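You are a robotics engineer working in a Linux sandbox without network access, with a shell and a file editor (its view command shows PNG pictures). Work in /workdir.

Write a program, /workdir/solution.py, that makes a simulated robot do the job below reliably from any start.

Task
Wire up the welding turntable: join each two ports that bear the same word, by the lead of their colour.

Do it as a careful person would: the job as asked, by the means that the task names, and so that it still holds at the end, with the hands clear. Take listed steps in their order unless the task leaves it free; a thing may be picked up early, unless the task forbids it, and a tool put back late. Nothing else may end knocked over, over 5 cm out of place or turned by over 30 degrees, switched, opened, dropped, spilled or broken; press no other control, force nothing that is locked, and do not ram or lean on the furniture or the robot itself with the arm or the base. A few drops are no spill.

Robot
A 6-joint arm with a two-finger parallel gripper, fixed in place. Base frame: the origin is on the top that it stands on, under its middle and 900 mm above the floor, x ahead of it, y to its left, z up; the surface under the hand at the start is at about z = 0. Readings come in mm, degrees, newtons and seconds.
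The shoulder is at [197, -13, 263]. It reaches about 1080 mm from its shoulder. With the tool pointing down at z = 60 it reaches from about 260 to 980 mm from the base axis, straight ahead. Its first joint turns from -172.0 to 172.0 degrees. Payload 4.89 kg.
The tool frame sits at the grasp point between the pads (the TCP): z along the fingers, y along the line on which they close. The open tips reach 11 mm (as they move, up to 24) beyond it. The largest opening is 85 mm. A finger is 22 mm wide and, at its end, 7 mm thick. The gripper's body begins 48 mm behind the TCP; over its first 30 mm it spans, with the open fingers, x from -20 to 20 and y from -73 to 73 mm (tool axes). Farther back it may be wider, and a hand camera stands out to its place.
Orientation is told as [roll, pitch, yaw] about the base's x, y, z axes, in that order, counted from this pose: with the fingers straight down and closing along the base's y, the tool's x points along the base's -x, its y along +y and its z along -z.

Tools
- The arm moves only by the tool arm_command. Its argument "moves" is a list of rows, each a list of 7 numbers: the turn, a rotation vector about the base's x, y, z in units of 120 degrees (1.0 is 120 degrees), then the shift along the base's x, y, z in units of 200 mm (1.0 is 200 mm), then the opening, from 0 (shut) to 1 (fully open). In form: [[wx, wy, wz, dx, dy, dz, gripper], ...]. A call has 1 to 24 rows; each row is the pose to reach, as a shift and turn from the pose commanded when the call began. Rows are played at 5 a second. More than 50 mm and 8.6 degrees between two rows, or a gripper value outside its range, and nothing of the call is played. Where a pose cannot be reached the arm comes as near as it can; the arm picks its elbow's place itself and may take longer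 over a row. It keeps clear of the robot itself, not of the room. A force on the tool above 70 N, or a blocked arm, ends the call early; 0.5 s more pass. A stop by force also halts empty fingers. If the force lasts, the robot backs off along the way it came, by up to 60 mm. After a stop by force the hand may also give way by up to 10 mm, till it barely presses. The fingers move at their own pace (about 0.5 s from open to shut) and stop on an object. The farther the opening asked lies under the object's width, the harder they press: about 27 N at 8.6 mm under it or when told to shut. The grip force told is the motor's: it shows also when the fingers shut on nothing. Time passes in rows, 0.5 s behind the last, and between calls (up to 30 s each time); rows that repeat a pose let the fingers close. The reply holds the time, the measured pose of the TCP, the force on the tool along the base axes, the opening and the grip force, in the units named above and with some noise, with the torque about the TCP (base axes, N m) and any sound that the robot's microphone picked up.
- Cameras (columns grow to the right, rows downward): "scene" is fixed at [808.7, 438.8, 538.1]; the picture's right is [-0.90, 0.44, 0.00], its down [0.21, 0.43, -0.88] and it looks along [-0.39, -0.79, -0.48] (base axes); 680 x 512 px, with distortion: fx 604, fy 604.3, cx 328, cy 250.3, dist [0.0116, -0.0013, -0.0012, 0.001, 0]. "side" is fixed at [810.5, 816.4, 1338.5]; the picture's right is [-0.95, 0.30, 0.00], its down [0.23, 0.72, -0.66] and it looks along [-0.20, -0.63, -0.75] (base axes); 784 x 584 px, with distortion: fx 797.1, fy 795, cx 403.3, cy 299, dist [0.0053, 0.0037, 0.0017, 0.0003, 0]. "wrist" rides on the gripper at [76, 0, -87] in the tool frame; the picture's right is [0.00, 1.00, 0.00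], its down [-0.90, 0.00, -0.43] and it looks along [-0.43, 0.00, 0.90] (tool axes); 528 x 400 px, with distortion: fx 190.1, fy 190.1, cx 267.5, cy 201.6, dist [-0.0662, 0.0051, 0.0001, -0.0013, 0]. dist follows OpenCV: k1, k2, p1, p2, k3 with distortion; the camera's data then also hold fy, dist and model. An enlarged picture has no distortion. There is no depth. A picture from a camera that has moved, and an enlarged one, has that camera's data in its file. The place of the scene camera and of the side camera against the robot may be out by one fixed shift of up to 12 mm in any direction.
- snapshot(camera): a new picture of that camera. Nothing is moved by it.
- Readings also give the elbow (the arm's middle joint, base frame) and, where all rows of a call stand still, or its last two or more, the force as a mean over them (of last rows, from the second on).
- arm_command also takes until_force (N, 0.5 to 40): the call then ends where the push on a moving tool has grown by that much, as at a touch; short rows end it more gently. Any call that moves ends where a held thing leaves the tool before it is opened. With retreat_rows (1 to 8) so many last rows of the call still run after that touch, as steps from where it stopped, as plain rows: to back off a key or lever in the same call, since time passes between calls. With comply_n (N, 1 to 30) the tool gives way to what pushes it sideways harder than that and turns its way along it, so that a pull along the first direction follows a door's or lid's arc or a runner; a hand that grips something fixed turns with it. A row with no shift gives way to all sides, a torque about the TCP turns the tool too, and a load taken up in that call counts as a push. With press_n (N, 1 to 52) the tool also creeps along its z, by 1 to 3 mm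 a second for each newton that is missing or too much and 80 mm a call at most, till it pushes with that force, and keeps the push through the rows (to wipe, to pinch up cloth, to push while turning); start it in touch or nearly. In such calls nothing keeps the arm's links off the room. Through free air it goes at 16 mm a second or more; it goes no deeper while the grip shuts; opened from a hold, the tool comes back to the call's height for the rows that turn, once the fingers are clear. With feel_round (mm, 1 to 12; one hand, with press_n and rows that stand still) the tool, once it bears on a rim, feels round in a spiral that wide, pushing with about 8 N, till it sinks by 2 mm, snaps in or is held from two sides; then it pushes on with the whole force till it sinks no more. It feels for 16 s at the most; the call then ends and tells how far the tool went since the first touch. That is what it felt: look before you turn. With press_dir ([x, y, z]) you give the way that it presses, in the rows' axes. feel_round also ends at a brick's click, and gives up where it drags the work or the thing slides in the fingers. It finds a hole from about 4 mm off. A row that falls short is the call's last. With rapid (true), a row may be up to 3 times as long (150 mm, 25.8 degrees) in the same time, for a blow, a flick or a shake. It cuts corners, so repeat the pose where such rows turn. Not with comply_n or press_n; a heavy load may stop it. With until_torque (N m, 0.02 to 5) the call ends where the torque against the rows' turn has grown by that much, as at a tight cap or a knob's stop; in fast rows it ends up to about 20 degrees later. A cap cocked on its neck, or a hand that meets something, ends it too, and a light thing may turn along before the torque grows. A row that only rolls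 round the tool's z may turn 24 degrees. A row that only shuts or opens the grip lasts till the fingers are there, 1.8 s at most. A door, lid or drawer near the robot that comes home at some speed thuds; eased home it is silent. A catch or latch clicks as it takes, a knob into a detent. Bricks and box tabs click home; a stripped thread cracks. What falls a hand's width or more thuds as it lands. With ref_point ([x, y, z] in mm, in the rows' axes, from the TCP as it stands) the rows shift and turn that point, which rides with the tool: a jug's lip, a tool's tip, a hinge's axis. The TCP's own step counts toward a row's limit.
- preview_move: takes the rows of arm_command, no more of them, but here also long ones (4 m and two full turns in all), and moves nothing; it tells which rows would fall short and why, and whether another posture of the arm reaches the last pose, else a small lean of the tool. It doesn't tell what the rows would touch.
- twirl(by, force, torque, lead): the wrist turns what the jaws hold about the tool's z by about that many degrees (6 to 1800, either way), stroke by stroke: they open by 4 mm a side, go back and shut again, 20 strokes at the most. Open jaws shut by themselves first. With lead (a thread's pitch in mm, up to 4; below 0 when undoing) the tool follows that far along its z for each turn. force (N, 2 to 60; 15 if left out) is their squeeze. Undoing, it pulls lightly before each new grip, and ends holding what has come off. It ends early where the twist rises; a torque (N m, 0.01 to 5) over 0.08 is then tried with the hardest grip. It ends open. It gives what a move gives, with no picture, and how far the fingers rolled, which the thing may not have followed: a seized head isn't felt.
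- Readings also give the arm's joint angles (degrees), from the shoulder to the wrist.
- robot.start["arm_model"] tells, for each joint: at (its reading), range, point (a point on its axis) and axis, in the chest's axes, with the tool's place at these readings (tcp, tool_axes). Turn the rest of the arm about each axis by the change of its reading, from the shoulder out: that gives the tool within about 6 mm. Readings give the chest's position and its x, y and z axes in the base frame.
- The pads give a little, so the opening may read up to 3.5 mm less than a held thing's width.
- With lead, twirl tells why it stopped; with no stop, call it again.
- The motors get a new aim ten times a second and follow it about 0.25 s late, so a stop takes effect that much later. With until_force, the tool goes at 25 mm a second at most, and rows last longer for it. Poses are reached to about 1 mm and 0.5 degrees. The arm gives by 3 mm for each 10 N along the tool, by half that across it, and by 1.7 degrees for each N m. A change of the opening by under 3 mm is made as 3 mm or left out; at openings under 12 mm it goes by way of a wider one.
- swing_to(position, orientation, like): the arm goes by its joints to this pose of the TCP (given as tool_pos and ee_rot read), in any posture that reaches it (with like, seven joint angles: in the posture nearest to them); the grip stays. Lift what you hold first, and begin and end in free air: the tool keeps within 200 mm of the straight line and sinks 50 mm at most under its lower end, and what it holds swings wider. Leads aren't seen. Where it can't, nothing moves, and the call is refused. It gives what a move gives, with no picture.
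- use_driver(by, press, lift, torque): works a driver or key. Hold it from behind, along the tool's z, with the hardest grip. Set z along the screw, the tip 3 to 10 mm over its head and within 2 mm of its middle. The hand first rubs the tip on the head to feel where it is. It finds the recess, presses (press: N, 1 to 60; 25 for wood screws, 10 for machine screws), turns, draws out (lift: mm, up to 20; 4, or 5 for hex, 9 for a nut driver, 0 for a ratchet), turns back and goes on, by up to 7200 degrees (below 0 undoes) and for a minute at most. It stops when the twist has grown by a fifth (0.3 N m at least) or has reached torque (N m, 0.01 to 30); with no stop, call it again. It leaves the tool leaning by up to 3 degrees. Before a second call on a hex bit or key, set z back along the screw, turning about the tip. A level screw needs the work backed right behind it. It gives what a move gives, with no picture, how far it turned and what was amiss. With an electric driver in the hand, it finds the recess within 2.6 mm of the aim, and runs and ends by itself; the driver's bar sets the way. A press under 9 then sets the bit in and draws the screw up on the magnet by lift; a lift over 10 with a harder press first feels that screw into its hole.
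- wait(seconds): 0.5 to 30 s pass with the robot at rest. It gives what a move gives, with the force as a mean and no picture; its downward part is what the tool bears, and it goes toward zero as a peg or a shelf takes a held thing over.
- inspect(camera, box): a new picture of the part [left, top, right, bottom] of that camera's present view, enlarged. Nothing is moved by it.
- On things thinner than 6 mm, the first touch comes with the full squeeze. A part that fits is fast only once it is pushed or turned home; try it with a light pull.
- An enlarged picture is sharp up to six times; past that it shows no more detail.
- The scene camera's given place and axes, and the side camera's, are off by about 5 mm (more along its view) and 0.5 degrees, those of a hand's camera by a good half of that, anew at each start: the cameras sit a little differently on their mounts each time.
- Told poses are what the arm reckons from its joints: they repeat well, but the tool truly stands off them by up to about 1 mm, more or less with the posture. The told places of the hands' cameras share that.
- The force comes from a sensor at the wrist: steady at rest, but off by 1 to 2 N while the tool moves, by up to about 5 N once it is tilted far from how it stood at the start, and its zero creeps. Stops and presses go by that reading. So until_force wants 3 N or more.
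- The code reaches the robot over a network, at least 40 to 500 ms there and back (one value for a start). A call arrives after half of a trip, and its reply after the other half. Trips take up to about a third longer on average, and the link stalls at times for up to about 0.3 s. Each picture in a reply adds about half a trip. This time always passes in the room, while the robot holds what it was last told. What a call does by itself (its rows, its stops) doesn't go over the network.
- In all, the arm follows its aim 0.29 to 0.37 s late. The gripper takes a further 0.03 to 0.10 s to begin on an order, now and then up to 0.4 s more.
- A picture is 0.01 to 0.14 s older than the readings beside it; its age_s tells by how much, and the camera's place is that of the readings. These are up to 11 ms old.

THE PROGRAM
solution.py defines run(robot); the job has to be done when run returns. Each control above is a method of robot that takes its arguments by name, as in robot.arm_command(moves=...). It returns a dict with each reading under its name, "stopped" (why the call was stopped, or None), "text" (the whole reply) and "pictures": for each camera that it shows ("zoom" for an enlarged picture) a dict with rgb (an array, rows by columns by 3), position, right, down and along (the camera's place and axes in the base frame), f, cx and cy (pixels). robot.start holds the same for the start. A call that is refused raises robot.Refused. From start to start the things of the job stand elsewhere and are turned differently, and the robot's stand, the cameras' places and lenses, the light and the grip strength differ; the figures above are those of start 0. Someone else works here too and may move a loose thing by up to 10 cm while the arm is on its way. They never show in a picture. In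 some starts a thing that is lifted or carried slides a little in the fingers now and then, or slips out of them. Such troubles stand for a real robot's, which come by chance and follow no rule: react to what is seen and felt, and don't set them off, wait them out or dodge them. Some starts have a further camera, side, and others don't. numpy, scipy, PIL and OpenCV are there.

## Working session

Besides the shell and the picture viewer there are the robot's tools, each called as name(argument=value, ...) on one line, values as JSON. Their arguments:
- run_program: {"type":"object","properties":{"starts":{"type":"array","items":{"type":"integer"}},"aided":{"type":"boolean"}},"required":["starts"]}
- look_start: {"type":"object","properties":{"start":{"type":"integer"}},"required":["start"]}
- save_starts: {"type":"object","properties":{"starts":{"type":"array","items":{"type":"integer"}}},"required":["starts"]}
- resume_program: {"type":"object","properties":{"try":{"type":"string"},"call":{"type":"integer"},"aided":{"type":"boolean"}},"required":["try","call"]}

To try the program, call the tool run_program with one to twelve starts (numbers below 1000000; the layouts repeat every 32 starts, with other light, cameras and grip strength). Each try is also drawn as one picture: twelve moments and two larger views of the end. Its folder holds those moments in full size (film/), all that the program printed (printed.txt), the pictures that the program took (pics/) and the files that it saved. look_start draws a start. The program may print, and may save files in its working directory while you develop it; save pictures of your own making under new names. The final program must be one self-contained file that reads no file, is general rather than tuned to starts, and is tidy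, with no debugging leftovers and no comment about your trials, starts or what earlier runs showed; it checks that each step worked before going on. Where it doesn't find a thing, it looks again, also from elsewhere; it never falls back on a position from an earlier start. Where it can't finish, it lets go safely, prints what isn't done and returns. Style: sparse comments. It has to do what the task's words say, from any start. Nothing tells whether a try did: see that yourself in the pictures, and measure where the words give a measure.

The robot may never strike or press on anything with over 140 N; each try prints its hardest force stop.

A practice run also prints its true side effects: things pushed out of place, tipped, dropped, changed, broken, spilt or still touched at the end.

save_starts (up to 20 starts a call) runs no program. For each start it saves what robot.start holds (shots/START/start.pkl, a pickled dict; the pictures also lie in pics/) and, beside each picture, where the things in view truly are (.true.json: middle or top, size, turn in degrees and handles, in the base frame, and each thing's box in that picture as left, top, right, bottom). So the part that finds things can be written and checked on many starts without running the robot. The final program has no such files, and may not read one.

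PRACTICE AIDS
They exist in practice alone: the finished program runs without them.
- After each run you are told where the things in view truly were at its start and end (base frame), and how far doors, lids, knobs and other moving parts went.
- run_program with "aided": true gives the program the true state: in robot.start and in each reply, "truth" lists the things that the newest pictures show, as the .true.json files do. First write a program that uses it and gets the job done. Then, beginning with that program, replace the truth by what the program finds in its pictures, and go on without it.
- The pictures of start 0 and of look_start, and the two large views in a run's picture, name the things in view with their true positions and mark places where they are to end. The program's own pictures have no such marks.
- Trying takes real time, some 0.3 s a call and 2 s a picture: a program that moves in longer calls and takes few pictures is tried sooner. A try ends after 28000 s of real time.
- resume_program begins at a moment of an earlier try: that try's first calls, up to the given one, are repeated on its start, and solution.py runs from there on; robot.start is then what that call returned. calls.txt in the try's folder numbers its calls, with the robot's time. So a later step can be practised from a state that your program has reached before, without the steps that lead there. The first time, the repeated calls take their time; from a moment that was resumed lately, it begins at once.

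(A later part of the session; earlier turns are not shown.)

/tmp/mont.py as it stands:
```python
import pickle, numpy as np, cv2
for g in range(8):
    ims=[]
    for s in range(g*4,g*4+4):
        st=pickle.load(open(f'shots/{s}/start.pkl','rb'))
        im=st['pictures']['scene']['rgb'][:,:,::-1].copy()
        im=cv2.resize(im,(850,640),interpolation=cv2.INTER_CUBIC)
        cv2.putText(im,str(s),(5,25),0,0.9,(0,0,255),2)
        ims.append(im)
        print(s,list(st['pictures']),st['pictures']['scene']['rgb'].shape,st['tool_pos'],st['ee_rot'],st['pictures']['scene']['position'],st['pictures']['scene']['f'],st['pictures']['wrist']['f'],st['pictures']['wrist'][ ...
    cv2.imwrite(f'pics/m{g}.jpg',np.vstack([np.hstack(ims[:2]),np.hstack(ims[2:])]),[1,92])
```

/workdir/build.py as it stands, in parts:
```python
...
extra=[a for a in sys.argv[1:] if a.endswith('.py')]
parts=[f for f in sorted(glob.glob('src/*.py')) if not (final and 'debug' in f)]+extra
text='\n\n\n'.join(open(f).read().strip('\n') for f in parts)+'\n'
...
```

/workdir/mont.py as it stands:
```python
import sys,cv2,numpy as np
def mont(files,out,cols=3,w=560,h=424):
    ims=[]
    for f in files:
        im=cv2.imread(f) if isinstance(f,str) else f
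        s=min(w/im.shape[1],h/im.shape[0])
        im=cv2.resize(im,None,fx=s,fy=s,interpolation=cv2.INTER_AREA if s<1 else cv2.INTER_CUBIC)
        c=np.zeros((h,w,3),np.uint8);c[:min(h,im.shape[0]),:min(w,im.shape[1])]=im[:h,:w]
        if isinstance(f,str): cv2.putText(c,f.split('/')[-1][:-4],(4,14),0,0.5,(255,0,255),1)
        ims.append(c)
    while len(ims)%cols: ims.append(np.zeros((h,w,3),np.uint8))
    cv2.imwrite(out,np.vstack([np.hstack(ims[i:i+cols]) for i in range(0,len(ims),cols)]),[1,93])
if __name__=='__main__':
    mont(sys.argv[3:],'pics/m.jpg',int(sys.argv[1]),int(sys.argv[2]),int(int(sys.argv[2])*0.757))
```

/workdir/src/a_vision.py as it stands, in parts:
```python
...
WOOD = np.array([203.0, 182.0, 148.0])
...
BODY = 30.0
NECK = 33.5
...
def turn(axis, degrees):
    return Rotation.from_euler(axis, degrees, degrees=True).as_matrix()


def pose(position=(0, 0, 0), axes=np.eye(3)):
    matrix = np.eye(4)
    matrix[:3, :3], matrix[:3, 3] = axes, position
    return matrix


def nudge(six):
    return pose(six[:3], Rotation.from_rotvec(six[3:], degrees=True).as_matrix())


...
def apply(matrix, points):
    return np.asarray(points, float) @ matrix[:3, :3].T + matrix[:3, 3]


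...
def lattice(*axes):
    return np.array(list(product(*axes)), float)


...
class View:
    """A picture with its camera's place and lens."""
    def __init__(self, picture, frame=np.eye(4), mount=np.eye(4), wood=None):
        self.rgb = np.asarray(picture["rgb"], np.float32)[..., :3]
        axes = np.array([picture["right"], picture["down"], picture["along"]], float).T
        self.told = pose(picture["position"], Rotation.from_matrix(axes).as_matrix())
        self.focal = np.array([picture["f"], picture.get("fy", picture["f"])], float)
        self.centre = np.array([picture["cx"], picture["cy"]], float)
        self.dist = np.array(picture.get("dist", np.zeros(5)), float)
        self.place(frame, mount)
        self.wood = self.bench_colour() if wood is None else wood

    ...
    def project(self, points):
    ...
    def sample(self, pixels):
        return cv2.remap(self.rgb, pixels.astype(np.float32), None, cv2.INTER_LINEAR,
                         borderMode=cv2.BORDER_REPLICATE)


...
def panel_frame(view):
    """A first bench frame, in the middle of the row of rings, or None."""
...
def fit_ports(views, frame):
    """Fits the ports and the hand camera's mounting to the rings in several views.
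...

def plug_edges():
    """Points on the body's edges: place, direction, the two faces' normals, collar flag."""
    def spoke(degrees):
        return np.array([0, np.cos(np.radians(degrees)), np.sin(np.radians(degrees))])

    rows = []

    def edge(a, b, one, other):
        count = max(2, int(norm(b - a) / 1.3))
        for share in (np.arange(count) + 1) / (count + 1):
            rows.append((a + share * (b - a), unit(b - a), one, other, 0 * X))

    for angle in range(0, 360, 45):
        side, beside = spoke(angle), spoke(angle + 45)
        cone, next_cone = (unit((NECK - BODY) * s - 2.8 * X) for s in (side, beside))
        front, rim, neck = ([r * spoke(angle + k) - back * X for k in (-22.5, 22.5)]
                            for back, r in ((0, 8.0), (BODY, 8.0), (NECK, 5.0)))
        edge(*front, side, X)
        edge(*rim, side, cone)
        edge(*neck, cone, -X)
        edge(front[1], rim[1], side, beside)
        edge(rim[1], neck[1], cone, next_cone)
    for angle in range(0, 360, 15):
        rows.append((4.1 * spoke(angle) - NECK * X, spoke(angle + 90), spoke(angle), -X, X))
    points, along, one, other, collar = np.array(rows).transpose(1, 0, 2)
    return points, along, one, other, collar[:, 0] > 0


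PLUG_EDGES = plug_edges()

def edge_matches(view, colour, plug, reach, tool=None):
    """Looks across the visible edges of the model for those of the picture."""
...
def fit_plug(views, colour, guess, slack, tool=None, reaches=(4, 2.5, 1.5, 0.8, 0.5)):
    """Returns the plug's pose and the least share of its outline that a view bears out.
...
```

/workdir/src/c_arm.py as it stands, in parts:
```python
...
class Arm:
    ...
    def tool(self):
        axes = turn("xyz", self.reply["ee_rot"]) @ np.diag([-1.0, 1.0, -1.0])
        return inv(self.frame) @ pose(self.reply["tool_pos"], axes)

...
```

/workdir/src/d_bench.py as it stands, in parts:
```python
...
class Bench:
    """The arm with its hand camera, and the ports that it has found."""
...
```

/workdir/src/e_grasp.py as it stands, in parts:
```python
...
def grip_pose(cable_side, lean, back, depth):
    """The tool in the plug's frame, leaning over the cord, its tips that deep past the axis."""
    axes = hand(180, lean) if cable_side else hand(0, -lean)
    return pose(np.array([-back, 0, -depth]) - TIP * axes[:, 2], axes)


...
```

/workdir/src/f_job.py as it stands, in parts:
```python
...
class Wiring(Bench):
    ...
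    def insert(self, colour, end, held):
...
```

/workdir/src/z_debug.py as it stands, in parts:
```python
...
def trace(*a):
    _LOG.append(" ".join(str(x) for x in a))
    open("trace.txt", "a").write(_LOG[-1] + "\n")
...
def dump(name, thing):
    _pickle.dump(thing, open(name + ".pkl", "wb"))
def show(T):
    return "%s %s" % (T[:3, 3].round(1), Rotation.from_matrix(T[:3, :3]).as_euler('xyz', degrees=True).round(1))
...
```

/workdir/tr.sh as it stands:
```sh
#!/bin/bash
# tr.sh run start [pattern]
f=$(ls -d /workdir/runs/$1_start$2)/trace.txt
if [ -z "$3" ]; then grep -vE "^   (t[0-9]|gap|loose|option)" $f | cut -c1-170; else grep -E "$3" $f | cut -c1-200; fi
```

```bash
cd /workdir; ./tr.sh 009 17; echo; ./tr.sh 009 5
```

```text
centre (array([13.5, -8.4]), np.float64(-0.8))
== take yellow 0
lying [ 98.1 -87.4   8.2] [  0.   -0.2 -85.8] 0.91 guess [ 97.6 -87.9   7.4] [  0.   0. -84.] 1
grasp [-21.3   0.   17.8] [-180.    8. -180.] 23 True 0.4
held [0.  0.2 0.7] [ 0.9 -0.4 -0.5] 0.89 1
held [-0.1  0.6 -0.2] [0.7 0.4 0.5] 1.0 1
pushed yellow 0 0.0
== take yellow 1
lying [ 77.9 152.1   7.8] [ -0.1   3.3 111. ] 1.0 guess [ 77.4 149.9   7.4] [  0.   0. 112.] 1
grasp [-23.1  -0.   17.9] [-179.9  -21.    -0. ] 29 True 0.2
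held [-0.6 -0.2  0.2] [-0.  -3.   0.3] 0.83 1
held [ 0.3 -0.2 -0.4] [ 0.3  1.2 -0.3] 1.0 1
pushed yellow 1 11.5
== take green 1
lying [118.  113.4   8.3] [ 0.  -1.5 91.3] 1.0 guess [118.5 113.    7.4] [ 0.  0. 88.] 1
grasp [-23.1   0.   19.5] [180. -21.   0.] 29 True 0.3
held [ 0.1 -0.2  0.4] [-0.4 -2.3 -0.1] 0.8 1
held [ 1.1 -0.5 -0. ] [-0.2 -0.5 -0.3] 0.94 1
pushed green 1 29.3
held [-0.3  0.2  0.2] [-0.2  0.2  0.2] 0.97 1
pushed green 1 19.2
== take green 0
lying [166.6 -58.7   7. ] [  -4.    -0.5 -101. ] 0.87 guess [168.4 -56.9   7.4] [  0.   0. -96.] 1
grasp [-21.3  -1.3  18.5] [176.    8.  179.4] 23 True 3.0
== take green 0
lying [176.2 -57.1   8. ] [ -0.6  -0.1 -89.8] 0.79 guess [175.5 -57.    7.4] [  0.   0. -88.] 1
grasp [-21.3  -2.7  20.5] [172.3   7.9 178.9] 29 True 1.7
held [-0.6  0.5 -1.5] [-7.   0.7 -0.2] 0.71 7
held [ 1.2  0.3 -1.3] [-7.5 -0.4  0.2] 0.8 2
pushed green 0 0.0
== take red 0
lying [ 184.2 -170.4    8. ] [  0.2   1.3 -95.3] 1.0 guess [ 184.5 -169.     7.4] [  0.   0. -92.] 1
grasp [-21.3   0.1  17.8] [-179.8    8.  -180. ] 29 True 0.0
held [0.7 0.6 0.5] [ 2.5 -1.9  0.1] 0.77 2
held [-0.5  0.2  0.3] [2.6 0.6 0.2] 0.83 1
pushed red 0 0.0
== take red 1
lying [211.2  44.1   7.9] [ 0.1 -0.2 77.2] 1.0 guess [210.6  45.6   7.4] [ 0.  0. 76.] 1
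grasp [-21.3   0.   18.3] [179.9  -8.    0. ] 29 True 0.0
held [ 0.5 -0.3  0.6] [-0.3 -0.3 -0. ] 1.0 1
held [ 0.5 -0.4  0.1] [-0.1  0.  -0.3] 1.0 1
pushed red 1 0.0
== take blue 1
lying [233.8 219.3   8.3] [ 0.  -1.3 90.2] 0.79 guess [233.5 220.    7.4] [ 0.  0. 88.] 1
grasp [-21.3   0.   18.4] [180.  -8.   0.] 29 True 0.0
held [-2.9 -0.4  1.5] [  0.3 -10.   -0.1] 0.86 5
put down [210.  216.4  79.4] [ 0.  0. 90.]
== take blue 1
lying [209.5 220.    8.3] [-0.1 -1.3 90. ] 0.77 guess [209.5 221.    7.4] [ 0.  0. 88.] 1
grasp [-21.3  -0.   18.4] [-179.9   -8.    -0. ] 29 True 0.0
held [-2.9 -0.3  1.4] [ -1.  -10.5   0. ] 0.89 5
put down [210.  217.1  79.4] [ 0.  0. 90.]
== take blue 1
lying [210.9 220.8   8.4] [-0.1 -1.2 90.1] 0.79 guess [210.5 222.    7.4] [ 0.  0. 88.] 1
grasp [-21.3  -0.   18.3] [-179.9   -8.    -0. ] 29 True 0.0
held [-2.8 -0.2  0.9] [  0.  -10.8  -0.1] 0.89 5
put down [210.  218.1  78.8] [ 0.  0. 90.]
== take blue 1
lying [209.9 221.6   8.4] [-0.  -1.2 89.8] 0.81 guess [209.5 222.    7.4] [ 0.  0. 88.] 1
grasp [-21.3  -0.   18.4] [-179.9   -8.    -0. ] 29 True 0.0
held [-3.3 -0.2  0.9] [  0.3 -10.6   0. ] 0.89 5
put down [210.  218.3  78.8] [ 0.  0. 90.]
== take blue 1
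lying [210.1 221.8   8.4] [-0.1 -1.2 89.8] 0.79 guess [209.5 223.    7.4] [ 0.  0. 88.] 1
grasp [-21.3  -0.   18.4] [-179.9   -8.    -0. ] 29 True 0.0
held [-3.4 -0.2  0.9] [ -0.  -10.7  -0. ] 0.89 5
put down [210.  218.4  78.8] [ 0.  0. 90.]
== take blue 1
lying [209.9 222.2   8.3] [-0.1 -1.2 90.5] 0.79 guess [209.5 223.    7.4] [ 0.  0. 88.] 1
grasp [-21.3  -0.   18.4] [-179.9   -8.    -0. ] 29 True 0.0
held [-3.1 -0.3  1.1] [  0.1 -10.4  -0. ] 0.86 5
put down [210. 219.  79.] [ 0.  0. 90.]
== take blue 1
lying [209.6 222.5   8.4] [-0.1 -1.3 89.9] 0.79 guess [208.5 223.    7.4] [ 0.  0. 88.] 1
grasp [-21.3  -0.   18.3] [-179.9   -8.    -0. ] 29 True 0.0
held [-3.6 -0.4  1.2] [ -1.  -10.8  -0. ] 0.89 5
put down [210.  218.8  79.2] [ 0.  0. 90.]

centre (array([13.3, 26.6]), np.float64(0.8))
== take yellow 0
lying [  82.  -174.     7.9] [ -0.   -0.1 -83.9] 0.91 guess [  82.6 -173.8    7.4] [  0.   0. -80.] 1
grasp [-21.3  -0.   18.2] [180.   8. 180.] 29 True 0.0
held [0.6 0.8 0.5] [2.2 0.1 0.2] 0.86 1
held [-0.8  0.2 -0.1] [2.  0.1 0.1] 0.83 1
pushed yellow 0 0.0
== take yellow 1
lying [ 79.8 132.    7.9] [  0.1   0.3 119.4] 1.0 guess [ 79.5 131.    7.4] [  0.   0. 120.] 1
grasp [-21.3   0.   18.1] [-179.9    8.  -180. ] 29 True 0.0
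held [-0.4  0.4 -0.4] [0.5 0.2 0.2] 0.97 1
held [0.4 0.5 0.2] [ 0.6 -0.1 -0.2] 0.91 1
pushed yellow 1 0.0
== take green 1
lying [158.3 171.2   7.6] [-0.1 -1.3 85.8] 0.92 guess [158.6 171.9   7.4] [ 0.  0. 84.] 1
grasp [-23.1  -0.   20. ] [-179.9  -21.    -0. ] 29 True 0.5
held [-2.  -0.9  0.5] [ 0.4 -9.6 -0.4] 0.79 5
put down [165.  169.2  78.4] [ 0.  0. 90.]
== take green 1
lying [165.1 172.1   7.5] [-0.1 -1.4 90.7] 0.96 guess [164.5 173.    7.4] [ 0.  0. 88.] 1
grasp [-23.1  -0.   20. ] [-179.9  -21.    -0.1] 29 True 0.5
held [ 0.1 -1.   0.6] [-0.4 -2.2 -0.1] 0.62 7
held [-0.   0.5  0.5] [-0.1 -0.4 -0.3] 0.9 1
pushed green 1 30.0
held [ 0.1 -0.1  0.2] [ 0.  -0.3  0. ] 0.87 1
pushed green 1 19.6
== take green 1
lying [ 23.1 226.5  35.4] [  0.6  -8.2 176.6] 0.9 guess [ 19.  231.    7.4] [  0.   0. 176.] 5
grasp [-23.1   0.2  16.4] [-179.4   21.  -179.8] 29 True 0.2
held [3.1 1.1 1.1] [-1.3  5.1  0.1] 0.38 7
put down [ 23.  227.3  53.1] [  0.   -7.9 176.4]
== take green 1
lying [ 23.4 225.2  35.5] [  1.4  -4.4 173.9] 0.85 guess [ 18.  228.    7.4] [  0.   0. 176.] 5
grasp [-23.1   2.4  16.2] [-171.    20.8 -176.8] 29 True 0.5
held [-1.1  1.1 -4. ] [ 1.4 14.3  0.4] 0.56 7
put down [ 24.6 224.2  44. ] [  0.    9.2 172.6]
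== take green 1
lying [ 25.2 224.6  30.2] [-12.2 -14.5 172.1] 0.99 guess [ 22.1 228.1   7.4] [  0.   0. 172.] 4
grasp [-23.1  -1.5  16.3] [174.4  20.9 178. ] 29 True 0.5
held [-0.7  1.3 -1.8] [-1.6  3.  -0.3] 0.56 7
held [-0.5 -0.3 -0.2] [-1.3  0.2  0.1] 0.64 7
pushed green 1 0.0
== take green 0
lying [182.7 -58.    7.8] [  1.4   0.7 -96. ] 0.93 guess [182.5 -59.    7.4] [  0.   0. -92.] 1
grasp [-23.1   0.4  18.7] [-178.5   21.  -179.5] 23 True 1.4
held [ 3.2  1.1 -0.2] [ 2.4 -3.4  0.2] 0.7 7
held [ 0.2 -0.  -0.6] [ 2.7 -0.2  0.4] 0.89 2
pushed green 0 0.0
== take red 0
lying [ 153.7 -224.6    7.4] [  0.2  12.7 -60.3] 1.0 guess [ 153.5 -226.     7.4] [  0.   0. -60.] 1
grasp [-21.3   0.   17.8] [-179.8    8.  -180. ] 29 True 0.0
held [ 0.3  0.9 -0. ] [-0.5  0.4  0.1] 0.72 7
held [-0.7  0.3  0. ] [-0.2  0.2  0.4] 0.75 7
pushed red 0 0.0
== take red 1
lying [207.7  44.4   7.7] [-0.1 -0.3 73.8] 0.99 guess [207.6  46.3   7.4] [ 0.  0. 72.] 1
grasp [-23.1  -0.   19.2] [-179.9  -21.    -0.1] 23 True 1.0
== take red 1
lying [208.1  44.4   8.3] [-0.2 -1.3 73.7] 1.0 guess [207.6  46.3   7.4] [ 0.  0. 72.] 1
grasp [-21.3   2.5  20.9] [173.1  -7.9   1. ] 29 True 1.3
held [-0.2 -0.9 -0.3] [5.5 0.9 1. ] 0.94 1
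held [-0.  1. -0.] [ 4.6 -0.2  0.1] 1.0 1
pushed red 1 0.0
== take blue 1
lying [215.  241.6   8.2] [-0.1 -1.3 90.5] 0.79 guess [215.5 243.    7.4] [ 0.  0. 88.] 1
grasp [-21.3  -0.   18.6] [-179.9   -8.    -0. ] 29 True 0.0
held [-2.6 -1.1  1.3] [-0.  -7.9 -0.2] 0.7 7
put down [210.  239.   79.2] [ 0.  0. 90.]
== take blue 1
lying [209.7 242.5   8.2] [ 0.  -1.4 89.7] 0.78 guess [208.5 244.    7.4] [ 0.  0. 88.] 1
grasp [-21.3   0.   18.6] [180.  -8.   0.] 29 True 0.0
held [-3.  -1.   0.7] [ -0.3 -10.8  -0.2] 0.74 7
put down [210.  239.4  78.6] [ 0.  0. 90.]
== take blue 1
lying [210.3 242.8   8.3] [ 0.  -1.4 90.1] 0.78 guess [209.5 244.    7.4] [ 0.  0. 88.] 1
grasp [-21.3   0.   18.5] [180.  -8.   0.] 29 True 0.0
held [-3.4 -1.2  0.6] [  0.  -10.9  -0.2] 0.79 5
put down [210.  239.4  78.5] [ 0.  0. 90.]
```

```bash
cd /workdir; awk '/== take yellow 0/,/== take green 0/' runs/009_start17/trace.txt | grep -vE "loose|option|gap " | awk '/^held/{c++} c>=2' | grep -vE "273\.|175\. \]" | cut -c1-175 | sed 's/  */ /g' | head -90
```

```text
held [-0.1 0.6 -0.2] [0.7 0.4 0.5] 1.0 1
 t102 [ 60.8 -144.1 57.7] az-0 [-0. 8.] err [ 0. 0.1 -0.1] F [ 0.4 -0.4 0.1] w 14.9 j7 94 {'until_force': 10} 
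 t104 [ 53.8 -144.1 57.7] az-0 [-0. 8.] err [0.3 0.2 0.4] F [ 0.8 -0.2 0.6] w 14.9 j7 93 {'until_force': 8} 
 t106 [ 47.3 -144.1 57.7] az-0 [-0. 8.] err [ 0.1 -0.7 -0.1] F [1.2 0.1 0.3] w 14.9 j7 93 
 t108 [ 40.9 -144. 57.7] az-0 [-0. 8.] err [-0.1 -0.6 0. ] F [ 1.3 -0.4 -0.3] w 14.9 j7 92 
 t109 [ 34.2 -144.1 57.6] az-0 [-0. 8.] err [ 0.8 -0.5 0. ] F [ 3. -1. -0.4] w 14.9 j7 92 
 t111 [ 28.6 -144.1 57.5] az-0 [-0. 8.] err [ 3.3 -0.2 0.6] F [ 9.6 -0.3 -0.2] w 14.9 j7 92 
 t112 [ 25.4 -144.2 57.4] az-0 [-0. 8.] err [ 4.8 -0.2 0.7] F [15.1 0.4 -0.1] w 14.9 j7 91 
 t114 [ 23.7 -144.1 57.3] az-0 [-0. 8.] err [ 3.2 -0.4 0.5] F [9.4 0.9 1.3] w 14.9 j7 91 
 t115 [ 20.5 -144. 57.4] az-0 [-0. 8.] err [ 3.3 -0.3 0.5] F [10. 0.8 0.3] w 14.9 j7 91 
 t117 [ 17.3 -143.8 57.3] az-0 [-0. 8.] err [ 3.5 -0.5 0.6] F [9.5 0.5 0.2] w 14.9 j7 90 ['heard: snap']
pushed yellow 0 0.0
 t118 [ 20.8 -143.8 57.3] az-0 [-0. 8.] err [ 0.1 -0.5 0.4] F [ 1.6 0.3 -0.1] w 14.9 j7 91 
 t120 [ 20.8 -143.8 57.3] az-0 [-0. 8.] err [ 0.1 -0.5 0.4] F [0.8 0.4 0.9] w 25.7 j7 91 
 t121 [ 20.8 -143.8 97.3] az-0 [-0. 8.] err [ 0. -0.3 -0.2] F [0.1 0.1 0. ] w 25.7 j7 91 
 t128 [ 145.4 -212.6 253.9] az144 [-0. 2.] err [ 0.6 -0.2 -0.1] F [-0.8 0.2 -0.2] w 25.7 j7 -46 
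== take yellow 1
 t146 [126.2 155.9 218.8] az42 [-0. 12.] err [ 0.6 -0.3 0.1] F [-0.1 0.4 0.6] w 28.4 j7 68 
 t154 [ 86. 128.5 102.1] az-68 [-0. 21.] err [0.5 0. 0.1] F [ 0.8 -0.8 0.8] w 28.4 j7 168 {'until_force': 10} 
lying [ 77.9 152.1 7.8] [ -0.1 3.3 111. ] 1.0 guess [ 77.4 149.9 7.4] [ 0. 0. 112.] 1
grasp [-23.1 -0. 17.9] [-179.9 -21. -0. ] 29 True 0.2
 t169 [ 85.8 131.5 102. ] az111 [ 0. -18.] err [ 0.3 -0.4 -0.1] F [ 1. -0.1 1.3] w 28.4 j7 -12 {'until_force': 10} 
 t173 [ 85.8 131.5 27. ] az111 [ 0. -18.] err [0.1 0. 0.3] F [ 0.4 -0.8 0.9] w 28.4 j7 -12 {'until_force': 6} 
 t175 [ 85.8 131.5 27. ] az111 [ 0. -18.] err [0.1 0. 0.4] F [ 0.8 -0.6 0.8] w 14.9 j7 -12 
 t178 [ 85.8 131.5 97.2] az111 [ 0. -18.] err [-0.1 -0. 0.1] F [ 0.6 -0.6 -0.8] w 14.9 j7 -12 {'until_force': 12} 
held [-0.6 -0.2 0.2] [-0. -3. 0.3] 0.83 1
 t186 [ 89. -24.2 96.9] az180 [ -0. -18.] err [ 0.6 -0.2 -0.2] F [-0.1 0.1 0.5] w 14.9 j7 -76 {'until_force': 12} 
 t189 [ 77. -24.2 59.2] az180 [ -0. -18.] err [ 0.1 -0.3 0.1] F [-0. -0.1 0.8] w 14.9 j7 -78 {'until_force': 10} 
held [ 0.3 -0.2 -0.4] [ 0.3 1.2 -0.3] 1.0 1
 t191 [ 61.7 -24.3 59.1] az180 [ -0. -19.] err [-0.1 -0.3 -0.3] F [ 0.3 -0.7 0.4] w 14.9 j7 -79 {'until_force': 10} 
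 t192 [ 54.7 -24.3 59.1] az180 [ -0. -19.] err [ 0.7 -0.5 -0. ] F [ 0.3 -0.3 0.2] w 14.9 j7 -80 {'until_force': 8} 
 t194 [ 48.2 -24.3 59.1] az180 [ -0. -19.] err [0.7 0.4 0.5] F [3. 2.8 2.9] w 14.9 j7 -80 
 t196 [ 42.4 -23.9 59.5] az180 [ -0. -19.] err [0.7 0. 0.5] F [2.4 1.1 0.8] w 14.9 j7 -81 
 t197 [ 36.6 -23.8 59.5] az180 [ -0. -19.] err [0.9 0.2 0.3] F [3.9 0.3 0.7] w 14.9 j7 -82 
 t199 [ 31. -23.7 59.6] az180 [ -0. -19.] err [4.2 0.2 0.5] F [11.9 -0.2 0.2] w 14.9 j7 -82 
 t200 [ 28.7 -23.7 59.6] az180 [ -0. -19.] err [ 5.5 -0.2 0.6] F [16.5 2. -0.2] w 14.9 j7 -82 
 t202 [ 27.7 -23.4 59.5] az180 [ -0. -19.] err [ 6.2 -0.3 0.7] F [18.9 0.5 2. ] w 14.9 j7 -83 
 t203 [ 26.9 -23.3 59.8] az180 [ -0. -19.] err [ 6.8 -0.4 0.5] F [22.1 -0.2 -0.8] w 14.9 j7 -83 
 t204 [ 26.2 -23.3 59.6] az180 [ -0. -19.] err [ 7.5 -0.4 0.7] F [22.1 0. -1. ] w 14.9 j7 -83 
pushed yellow 1 11.5
 t206 [ 33.7 -23.3 59.6] az180 [ -0. -19.] err [ 0.2 -0.4 0.2] F [ 1.1 -0.5 -0.1] w 14.9 j7 -82 
 t207 [ 33.7 -23.3 59.6] az180 [ -0. -19.] err [ 0.2 -0.4 0.2] F [ 0.4 -0.3 0.6] w 25.7 j7 -82 
 t209 [ 33.7 -23.3 99.6] az180 [ -0. -19.] err [ 0.3 -0.2 0.2] F [ 0.4 -0.1 0.1] w 25.7 j7 -82 
== take green 1
 t232 [117.7 89.9 102.1] az88 [ -0. -21.] err [ 0.2 -0.5 0.1] F [ 0.4 -0.8 0.8] w 28.4 j7 9 {'until_force': 10} 
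lying [118. 113.4 8.3] [ 0. -1.5 91.3] 1.0 guess [118.5 113. 7.4] [ 0. 0. 88.] 1
grasp [-23.1 0. 19.5] [180. -21. 0.] 29 True 0.3
 t234 [118.6 89.8 102.2] az91 [ 0. -22.] err [ 0.4 -0.6 -0.1] F [ 0.5 -0.1 0.6] w 28.4 j7 7 {'until_force': 10} 
 t238 [118.6 89.8 27.2] az91 [ 0. -22.] err [ 0.5 -0.4 0.1] F [ 0.8 -0.7 1. ] w 28.4 j7 7 {'until_force': 6} 
 t240 [118.6 89.8 27.2] az91 [ 0. -22.] err [ 0.5 -0.4 0.2] F [ 1.3 -0.7 1.2] w 14.9 j7 7 
 t244 [118.6 89.8 96.9] az91 [ 0. -22.] err [ 0.4 -0.1 -0.2] F [ 1. -0.3 -0.9] w 14.9 j7 7 {'until_force': 12} 
held [ 0.1 -0.2 0.4] [-0.4 -2.3 -0.1] 0.8 1
 t251 [ 89.9 233.8 98.1] az-180 [ 0. -19.] err [ 0.2 -0.4 -0.2] F [ 0.4 -1.1 0. ] w 14.9 j7 -65 {'until_force': 12} 
 t254 [ 77.9 233.8 60.3] az-180 [ 0. -19.] err [ 0.5 -0.5 0.1] F [ 0.8 -0.4 0.5] w 14.9 j7 -67 {'until_force': 10} 
held [ 1.1 -0.5 -0. ] [-0.2 -0.5 -0.3] 0.94 1
 t256 [ 62.8 233.5 60.5] az-180 [ 0. -18.] err [ 0.4 -0.8 0.5] F [ 0.2 -0.4 0.2] w 14.9 j7 -70 {'until_force': 10} 
 t258 [ 55.8 233.5 60.5] az-180 [ 0. -18.] err [ 0.1 -0.5 -0. ] F [ 0.4 -0.2 -0.1] w 14.9 j7 -72 {'until_force': 8} 
 t259 [ 49.3 233.5 60.5] az-180 [ 0. -18.] err [ 3.6 -0.5 0.8] F [13.6 0.3 0.3] w 14.9 j7 -73 
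 t261 [ 46.4 233.5 60.5] az-180 [ 0. -18.] err [ 6.3 -0.5 1.1] F [21.6 1.2 1.8] w 14.9 j7 -74 
 t262 [ 45.7 233.5 60.5] az-180 [ 0. -18.] err [ 6.9 -0.5 1.3] F [24.6 1.8 1.9] w 14.9 j7 -74 
 t263 [ 45.1 233.5 60.5] az-180 [ 0. -18.] err [ 7.5 -0.5 1.7] F [28.4 1.8 1.8] w 14.9 j7 -74 
pushed green 1 29.3
 t265 [ 78.8 233.5 60.5] az-180 [ 0. -18.] err [-0. -0.6 -0.4] F [-0.4 -0.4 -0.1] w 14.9 j7 -68 
held [-0.3 0.2 0.2] [-0.2 0.2 0.2] 0.97 1
 t267 [ 62.6 233.6 60.2] az-180 [ 0. -18.] err [ 0.5 -0.8 -0.1] F [ 0.8 -0.4 0.5] w 14.9 j7 -70 {'until_force': 10} 
 t269 [ 55.6 233.6 61.7] az-180 [ 0. -18.] err [ 0.3 -0.5 -0.4] F [ 0.7 -0.6 0. ] w 14.9 j7 -72 {'until_force': 8} 
 t271 [ 49.1 233.6 61.7] az-180 [ 0. -18.] err [1.9 0.2 0.9] F [8.4 4. 4.4] w 14.9 j7 -72 
 t272 [ 44.5 233.6 61.7] az-180 [ 0. -18.] err [0.4 0.5 1.1] F [2.7 4.9 4.4] w 14.9 j7 -73 
 t274 [ 38.4 234.2 62.2] az-180 [ 0. -18.] err [4.2 0. 0.9] F [15.9 4.2 3.8] w 14.9 j7 -74 
 t275 [ 36.1 234.8 62.7] az-180 [ 0. -18.] err [ 6.3 -0.3 0.8] F [22.6 0.5 -0.2] w 14.9 j7 -75 
 t276 [ 35.4 234.9 62.7] az-180 [ 0. -18.] err [ 6.9 -0.5 0.8] F [27.2 1.3 1.5] w 14.9 j7 -75 
 t278 [ 34.8 235.2 62.8] az-180 [ 0. -18.] err [ 7.5 -0.7 0.7] F [27.1 1.2 1.6] w 14.9 j7 -75 
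pushed green 1 19.2
 t279 [ 42.3 235.2 62.8] az-180 [ 0. -18.] err [ 0.4 -0.5 -0. ] F [ 1.5 -0.4 -1.5] w 14.9 j7 -74 
 t281 [ 42.3 235.2 62.8] az-180 [ 0. -18.] err [ 0.4 -0.5 -0.1] F [ 0.4 -0.7 0.4] w 25.7 j7 -74 
 t283 [ 42.3 235.2 102.8] az-180 [ 0. -18.] err [ 0.2 -0.3 -0.4] F [-0.2 -0.4 0.3] w 25.7 j7 -74 
== take green 0
```

```bash
cd /workdir; ls runs/009_start17/pics/*png | sed 's/.*\///' | tr '\n' ' '
```

```text
000_scene.png 000_side.png 000_wrist.png 004_wrist.png 008_wrist.png 013_wrist.png 018_wrist.png 023_wrist.png 030_wrist.png 036_wrist.png 040_zoom.png 042_zoom.png 045_zoom.png 049_zoom.png 056_zoom.png 060_zoom.png 082_zoom.png 084_zoom.png 086_zoom.png 087_scene.png 092_zoom.png 102_zoom.png 106_zoom.png 124_zoom.png 126_zoom.png 128_zoom.png 129_scene.png 132_zoom.png 138_zoom.png 142_zoom.png 151_zoom.png 166_zoom.png 168_zoom.png 170_zoom.png 171_scene.png 174_zoom.png 180_zoom.png 182_zoom.png 184_zoom.png 185_scene.png 188_zoom.png 194_zoom.png 197_zoom.png 215_zoom.png 217_zoom.png 219_zoom.png 220_scene.png 223_zoom.png 229_zoom.png 232_zoom.png 246_zoom.png 248_zoom.png 250_zoom.png 251_scene.png 254_zoom.png 259_zoom.png 263_zoom.png 275_zoom.png 277_zoom.png 280_zoom.png 281_scene.png 284_zoom.png 289_zoom.png 297_zoom.png 299_zoom.png 301_zoom.png 302_scene.png 305_zoom.png 310_zoom.png 318_zoom.png 320_zoom.png 322_zoom.png 323_scene.png 326_zoom.png 331_zoom.png 339_zoom.png 341_zoom.png 343_zoom.png 344_scene.png 347_zoom.png 352_zoom.png 360_zoom.png 362_zoom.png 364_zoom.png 365_scene.png 368_zoom.png 373_zoom.png 380_zoom.png 383_zoom.png 385_zoom.png 386_scene.png 389_zoom.png 394_zoom.png 401_zoom.png 403_zoom.png 406_zoom.png 407_scene.png 410_zoom.png 415_zoom.png 422_zoom.png 424_zoom.png 426_zoom.png 427_scene.png 
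```

```bash
cd /workdir; cat > /tmp/lib.py <<'E'
import sys,types,os,json,pickle,glob,time,re
os.chdir('/workdir');sys.path.insert(0,'/workdir')
m=types.ModuleType('m');sys.modules['m']=m
exec('\n'.join(open(f).read() for f in sorted(glob.glob('src/*.py'))),m.__dict__)
m.trace=print
globals().update({k:v for k,v in m.__dict__.items() if not k.startswith('__')})
from mont import mont
def load(f,F=np.eye(4),M=np.eye(4),wood=None):
    d=json.load(open(f+'.json'));d['rgb']=cv2.imread(f+'.png')[:,:,::-1];return View(d,F,M,wood)
def overlay(v,col,plug,tool=None,k=2):
    im=v.rgb[:,:,::-1].astype(np.uint8).copy();im=cv2.resize(im,None,fx=k,fy=k,interpolation=cv2.INTER_CUBIC)
    p,n,t,w,o=m.edge_matches(v,col,plug,.5,tool)[:5]
    for q,ww,oo in zip(v.project(apply(plug,p)),w,o): cv2.circle(im,tuple(((q*k+(k-1)/2)*8).round().astype(int).tolist()),12,(255,255,255) if ww>.2 else (255,0,255),-1,cv2.LINE_AA,3)
    return im
def crop(im,v,plug,w=440,h=640,k=2):
    c=(v.project(apply(plug,-15*X))*k).astype(int);c=np.clip(c,[w//2,h//2],[im.shape[1]-w//2,im.shape[0]-h//2]);return im[c[1]-h//2:c[1]+h//2,c[0]-w//2:c[0]+w//2]
E
python3 - <<'E'
exec(open('/tmp/lib.py').read())
L=pickle.load(open('runs/004_start0/log.pkl','rb'))
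print([(c,b is not None) for c,b,r,p,e in L], L[0][2].keys())
n=0
for i,(c,b,r,p,e) in enumerate(L):
    if b is None or c!='wrist': continue
    same=[l for l in L if l[1] is None and l[0]=='wrist' and l[3]==p]
    if not same: continue
    z=View(r['pictures']['zoom'],wood=WOOD);v=View(same[0][2]['pictures']['wrist'],wood=WOOD)
    z.pose=v.pose;z.eye=v.eye
    uv=np.stack(np.meshgrid(np.arange(528.),np.arange(400.)),-1)
    P=np.dstack([(uv-z.centre)/z.focal,np.ones((400,528))])*200@z.pose[:3,:3].T+z.eye
    w=v.sample(v.project(P));k=z.focal[0]/v.focal[0]
    a=cv2.GaussianBlur(z.rgb.mean(2),(0,0),k*.7);bb=cv2.GaussianBlur(w.mean(2),(0,0),k*.3)
    W=np.eye(2,3,dtype=np.float32);cc,W=cv2.findTransformECC(a,bb,W,cv2.MOTION_TRANSLATION)
    print(b,round(k,2),z.centre,v.centre,'shift in 1x px',(W[:,2]/k).round(2),round(cc,3));n+=1
    if n>7:break
E
```

```text
[('scene', True), ('scene', True), ('scene', True), ('scene', True), ('wrist', False), ('wrist', True), ('wrist', False), ('wrist', True), ('wrist', False), ('wrist', True), ('wrist', False), ('wrist', True), ('wrist', False), ('wrist', True), ('wrist', False), ('wrist', True)] dict_keys(['stopped', 'text', '2.83 times; it has an f, cx and cy of its own', 'pictures'])
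[132, 100, 396, 300] 1.89 [270.4 202.9] [267.5 201.6] shift in 1x px [-0.3  -0.22] 0.993
[132, 100, 396, 300] 1.89 [270.4 202.9] [267.5 201.6] shift in 1x px [-0.25 -0.15] 0.994
[132, 100, 396, 300] 1.89 [270.4 202.9] [267.5 201.6] shift in 1x px [-0.24 -0.18] 0.994
[132, 100, 396, 300] 1.89 [270.4 202.9] [267.5 201.6] shift in 1x px [-0.3  -0.21] 0.994
[132, 100, 396, 300] 1.89 [270.4 202.9] [267.5 201.6] shift in 1x px [-0.28 -0.26] 0.99
[132, 100, 396, 300] 1.89 [270.4 202.9] [267.5 201.6] shift in 1x px [-0.12 -0.02] 0.996
```

```bash
cd /workdir; sed -i 's/self.centre = np.array(\[picture\["cx"\], picture\["cy"\]\], float)/self.centre = np.array([picture["cx"], picture["cy"]], float) - 0.5/' src/a_vision.py
cat >> /tmp/lib.py <<'E'
def calib(run):
    fs=sorted(glob.glob(run+'/pics/*_wrist.png'))
    F=panel_frame(load(run+'/pics/000_scene'));F=F@panel_frame(load(fs[1][:-4],F))
    F,M,P=fit_ports([load(f[:-4]) for f in fs[2:8]],F)
    v=load(fs[7][:-4],F,M);top=lattice(range(40,200,4),range(-200,200,4),[0])
    st=load(run+'/pics/000_wrist');s=int(run.split('start')[-1])
    return F,M,P,np.median(v.sample(v.project(top)[None])[0],0)
NOM=pose([76,0,-86.6],np.array([[0,1,0],[-.9033,0,-.429],[-.429,0,.9033]]).T)
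E
python3 - <<'E'
exec(open('/tmp/lib.py').read())
for s in range(0,32,5):
    st=pickle.load(open(f'shots/{s}/start.pkl','rb'))
    class R: start=st
    print(show(Bench(R).camera),st['pictures']['wrist']['f'])
run='runs/009_start17';F,M,P,wood=calib(run);print(show(M))
ims=[]
for n,col,lean,back in [('138','green',21,14.5),('142','green',21,14.5),('289','blue',8,18),('263','red',8,18)]:
    v=load(f'{run}/pics/{n}_zoom',F,M,wood);tool=inv(F)@v.told@inv(NOM)
    g=tool@inv(grip_pose(False,lean,back,3.5 if lean>10 else 5.2))
    T,q=fit_plug([v],col,g,[4,1,2,3,6,1.5],tool);print(n,show(inv(g)@T),q)
    ims.append(crop(overlay(v,col,T,tool),v,T,440,780))
mont(ims,'pics/m.jpg',4,440,780)
E
```

```text
[ 76.6  -0.3 -86.5] [-25.4   0.1  90. ] 190.1
[ 76.   -0.  -86.6] [-25.6   0.   89.9] 190.1
[ 76.3   0.3 -86.4] [-25.6   0.1  89.9] 190.1
[ 76.8   0.  -86.7] [-25.5   0.1  90. ] 190.1
[ 76.4   0.4 -86.7] [-25.6  -0.   90.1] 190.1
[ 76.6  -0.4 -86.9] [-25.5   0.1  90.1] 190.1
[ 76.5   0.5 -86.6] [-25.5   0.   90. ] 190.1
[-0.9  2.4  2.9] [ 0.1 -0.  -0.3]
138 [ 1.  -0.2 -0.4] [-0.5 -2.5 -0.2] 0.8125
142 [ 1.  -0.2 -0.4] [-0.3 -2.5 -0.5] 0.9375
289 [ 0.3 -0.2  0.5] [ 0.2 -0.1 -0.2] 0.5769230769230769
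263 [ 0.8 -0.2  0.4] [-0.4 -0.6 -0.3] 1.0
```

View /workdir/pics/m.jpg

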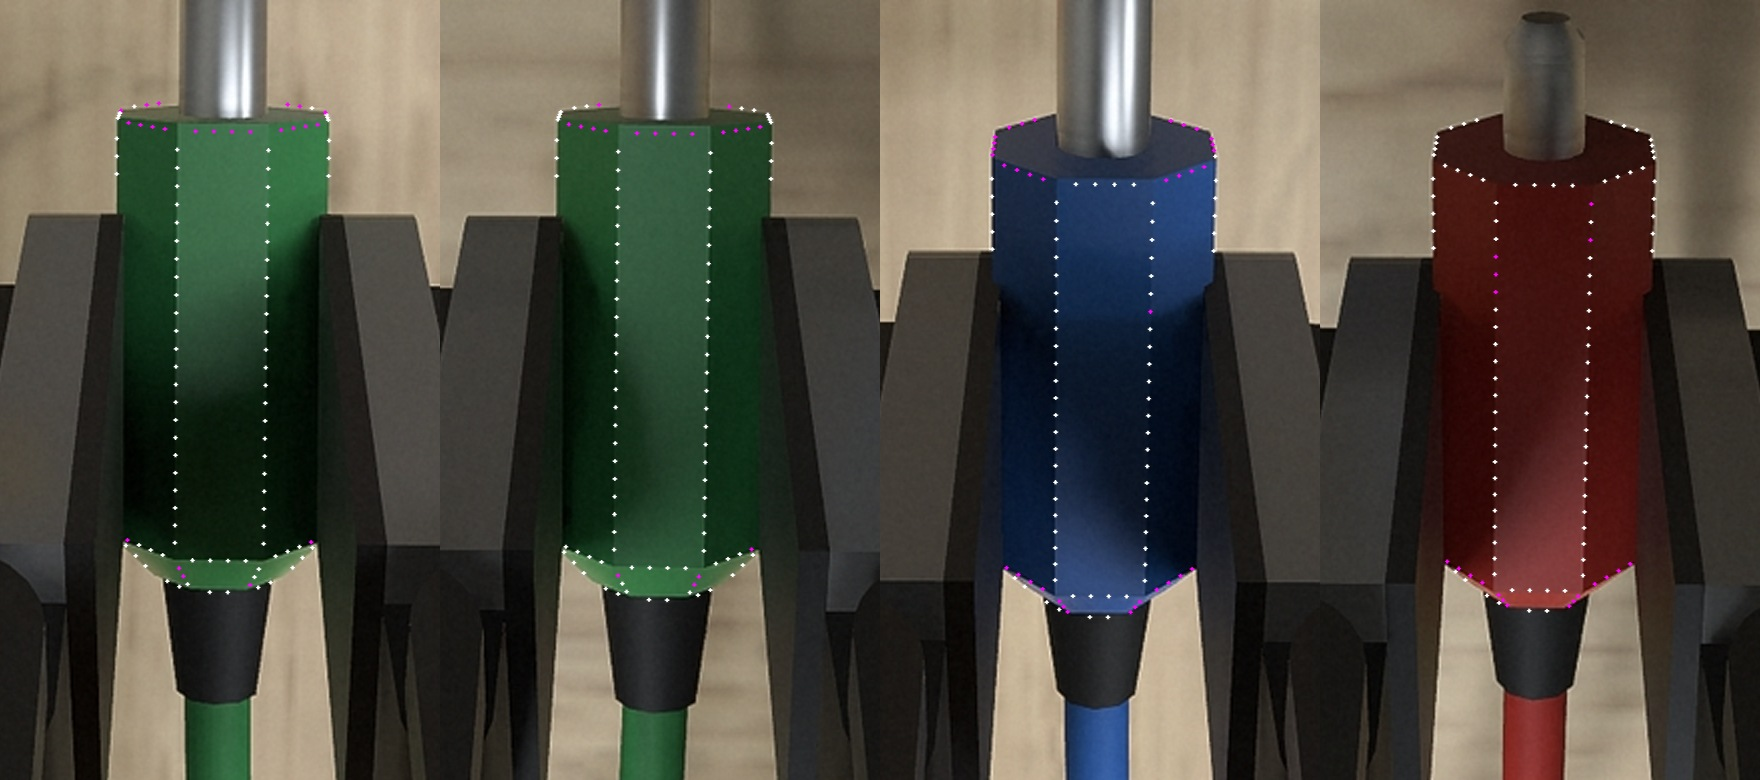

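```bash
cd /workdir; cat > /tmp/cal.py <<'E'
exec(open('/tmp/lib.py').read())
src=open('src/a_vision.py').read()
a=src.index('def plug_edges');b=src.index('PLUG_EDGES =')
code=src[a:b].replace('def plug_edges():','def pe(R,BODY,NECK,RN,RC):').replace('2.8 * X','(R-RN)*.924 * X').replace('(0, 8.0), (BODY, 8.0), (NECK, 5.0)','(0, R), (BODY, R), (NECK, RN)').replace('4.1 *','RC *').replace('count = max(2, int(norm(b - a) / 1.3))','count = 20 if norm(b-a)>20 else 4 if norm(b-a)>5.5 else 2')
exec(code)
data=[]
for run in ('runs/009_start17','runs/009_start5'):
    F,M,P,wood=calib(run)
    fs=[f[:-4] for f in sorted(glob.glob(run+'/pics/*.png'))]
    zs=[i for i,f in enumerate(fs) if 'zoom' in f]
    idx=[zs[3]]+[i+1 for i,f in enumerate(fs) if 'scene' in f and i>3 and i+1<len(fs)]
    T=open(run+'/trace.txt').read().split('\n')
    cols=[l.split()[2] for l in T if l.startswith('== take')];ly=[l for l in T if l.startswith('lying')]
    seen=set()
    for i,c,l in zip(idx,cols,ly):
        n=[float(x) for x in re.findall(r'-?\d+\.?\d*',l)]
        if n[2]>9 or abs(n[4])>2 or (c,round(n[1]/30)) in seen: continue
        seen.add((c,round(n[1]/30)))
        v=load(fs[i],F,M,wood);g=pose((n[0],n[1],7.4),turn('z',n[5]))
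        data.append([v,c,g])
pickle.dump([(v.__dict__,c,g) for v,c,g in data],open('/tmp/ly.pkl','wb'))
dims=np.array([8,30,33.5,5,4.1])
for it in range(5):
    m.PLUG_EDGES=pe(*dims);Ms=[]
    for d in data:
        v,c,g=d
        d[2],q=fit_plug([v],c,g,[4,4,.01,3,.01,3],None,(2.5,1.5,.8,.5))
        Ms.append(m.edge_matches(v,c,d[2],.6))
    P0=m.PLUG_EDGES[0]
    ids=[np.array([np.abs(P0-p).sum(1).argmin() for p in mm[0]]) for mm in Ms]
    def res(x):
        Pn=pe(*x[:5])[0];out=[]
        for k,(d,mm,i) in enumerate(zip(data,Ms,ids)):
            e=x[6+4*k:10+4*k];T=d[2]@nudge([e[0],e[1],x[5],e[2],0,e[3]])
            out.append(((d[0].project(apply(T,Pn[i]))-mm[2])*mm[1]).sum(1)*np.sqrt(mm[3]))
        return np.concatenate(out+[[x[5]*.5]])
    f=least_squares(res,np.r_[dims,0,np.zeros(4*len(data))],loss='cauchy',f_scale=.08)
    dims=f.x[:5];print(dims.round(3),f.x[5].round(2),np.median(np.abs(f.fun[f.fun!=0])).round(3))
ims=[]
for v,c,g in data:
    T,q=fit_plug([v],c,g,[4,4,2,12,5,8]);print(c,show(T),round(q,2),(apply(inv(T),v.eye)).round())
    ims.append(crop(overlay(v,c,g,None,3),v,g,290,440,3))
mont(ims,'pics/m.jpg',6,290,440)
E
python3 /tmp/cal.py
```

```text
[ 8.033 30.127 33.162  4.964  4.238] 0.05 0.015
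[ 8.04  30.114 33.144  4.998  4.275] 0.05 0.012
[ 8.041 30.111 33.138  5.008  4.253] 0.05 0.012
[ 8.042 30.111 33.134  5.015  4.248] 0.05 0.012
[ 8.042 30.11  33.133  5.017  4.247] 0.05 0.012
yellow [ 97.6 -86.3   7.6] [ -0.   -0.  -85.8] 1.0 [-104.   -4.  167.]
green [117.6 114.7   7.5] [ 0.1  0.1 91.3] 0.98 [ 13.  -0. 200.]
green [166.1 -56.9   7.1] [  -5.4   -0.6 -101.1] 0.9 [-104.  -24.  167.]
red [ 183.7 -169.3    7.5] [  0.1  -0.1 -95.4] 1.0 [-106.   -6.  167.]
red [210.9  45.5   7.4] [ 0.1  0.1 77.2] 1.0 [ 39.   1. 188.]
blue [233.4 220.4   7.4] [ 0.1  0.1 90.1] 0.76 [ 39.   0. 188.]
yellow [  81.4 -173.     7.3] [ -0.1   0.1 -83.9] 1.0 [-110.   -4.  171.]
yellow [ 80.3 132.8   7.6] [  0.2   0.1 119.4] 1.0 [-110.    3.  171.]
green [157.8 172.6   7.3] [ 0.1 -0.3 85.8] 0.98 [ 17.  -3. 206.]
green [182.3 -56.9   7.4] [  1.3  -0.  -96.1] 1.0 [-108.   -1.  172.]
red [207.4  45.7   7.3] [-0.1  0.1 73.8] 1.0 [ 43.  -4. 193.]
blue [214.6 242.6   7.3] [-0.   0.1 90.5] 0.78 [ 43.  -5. 193.]
```

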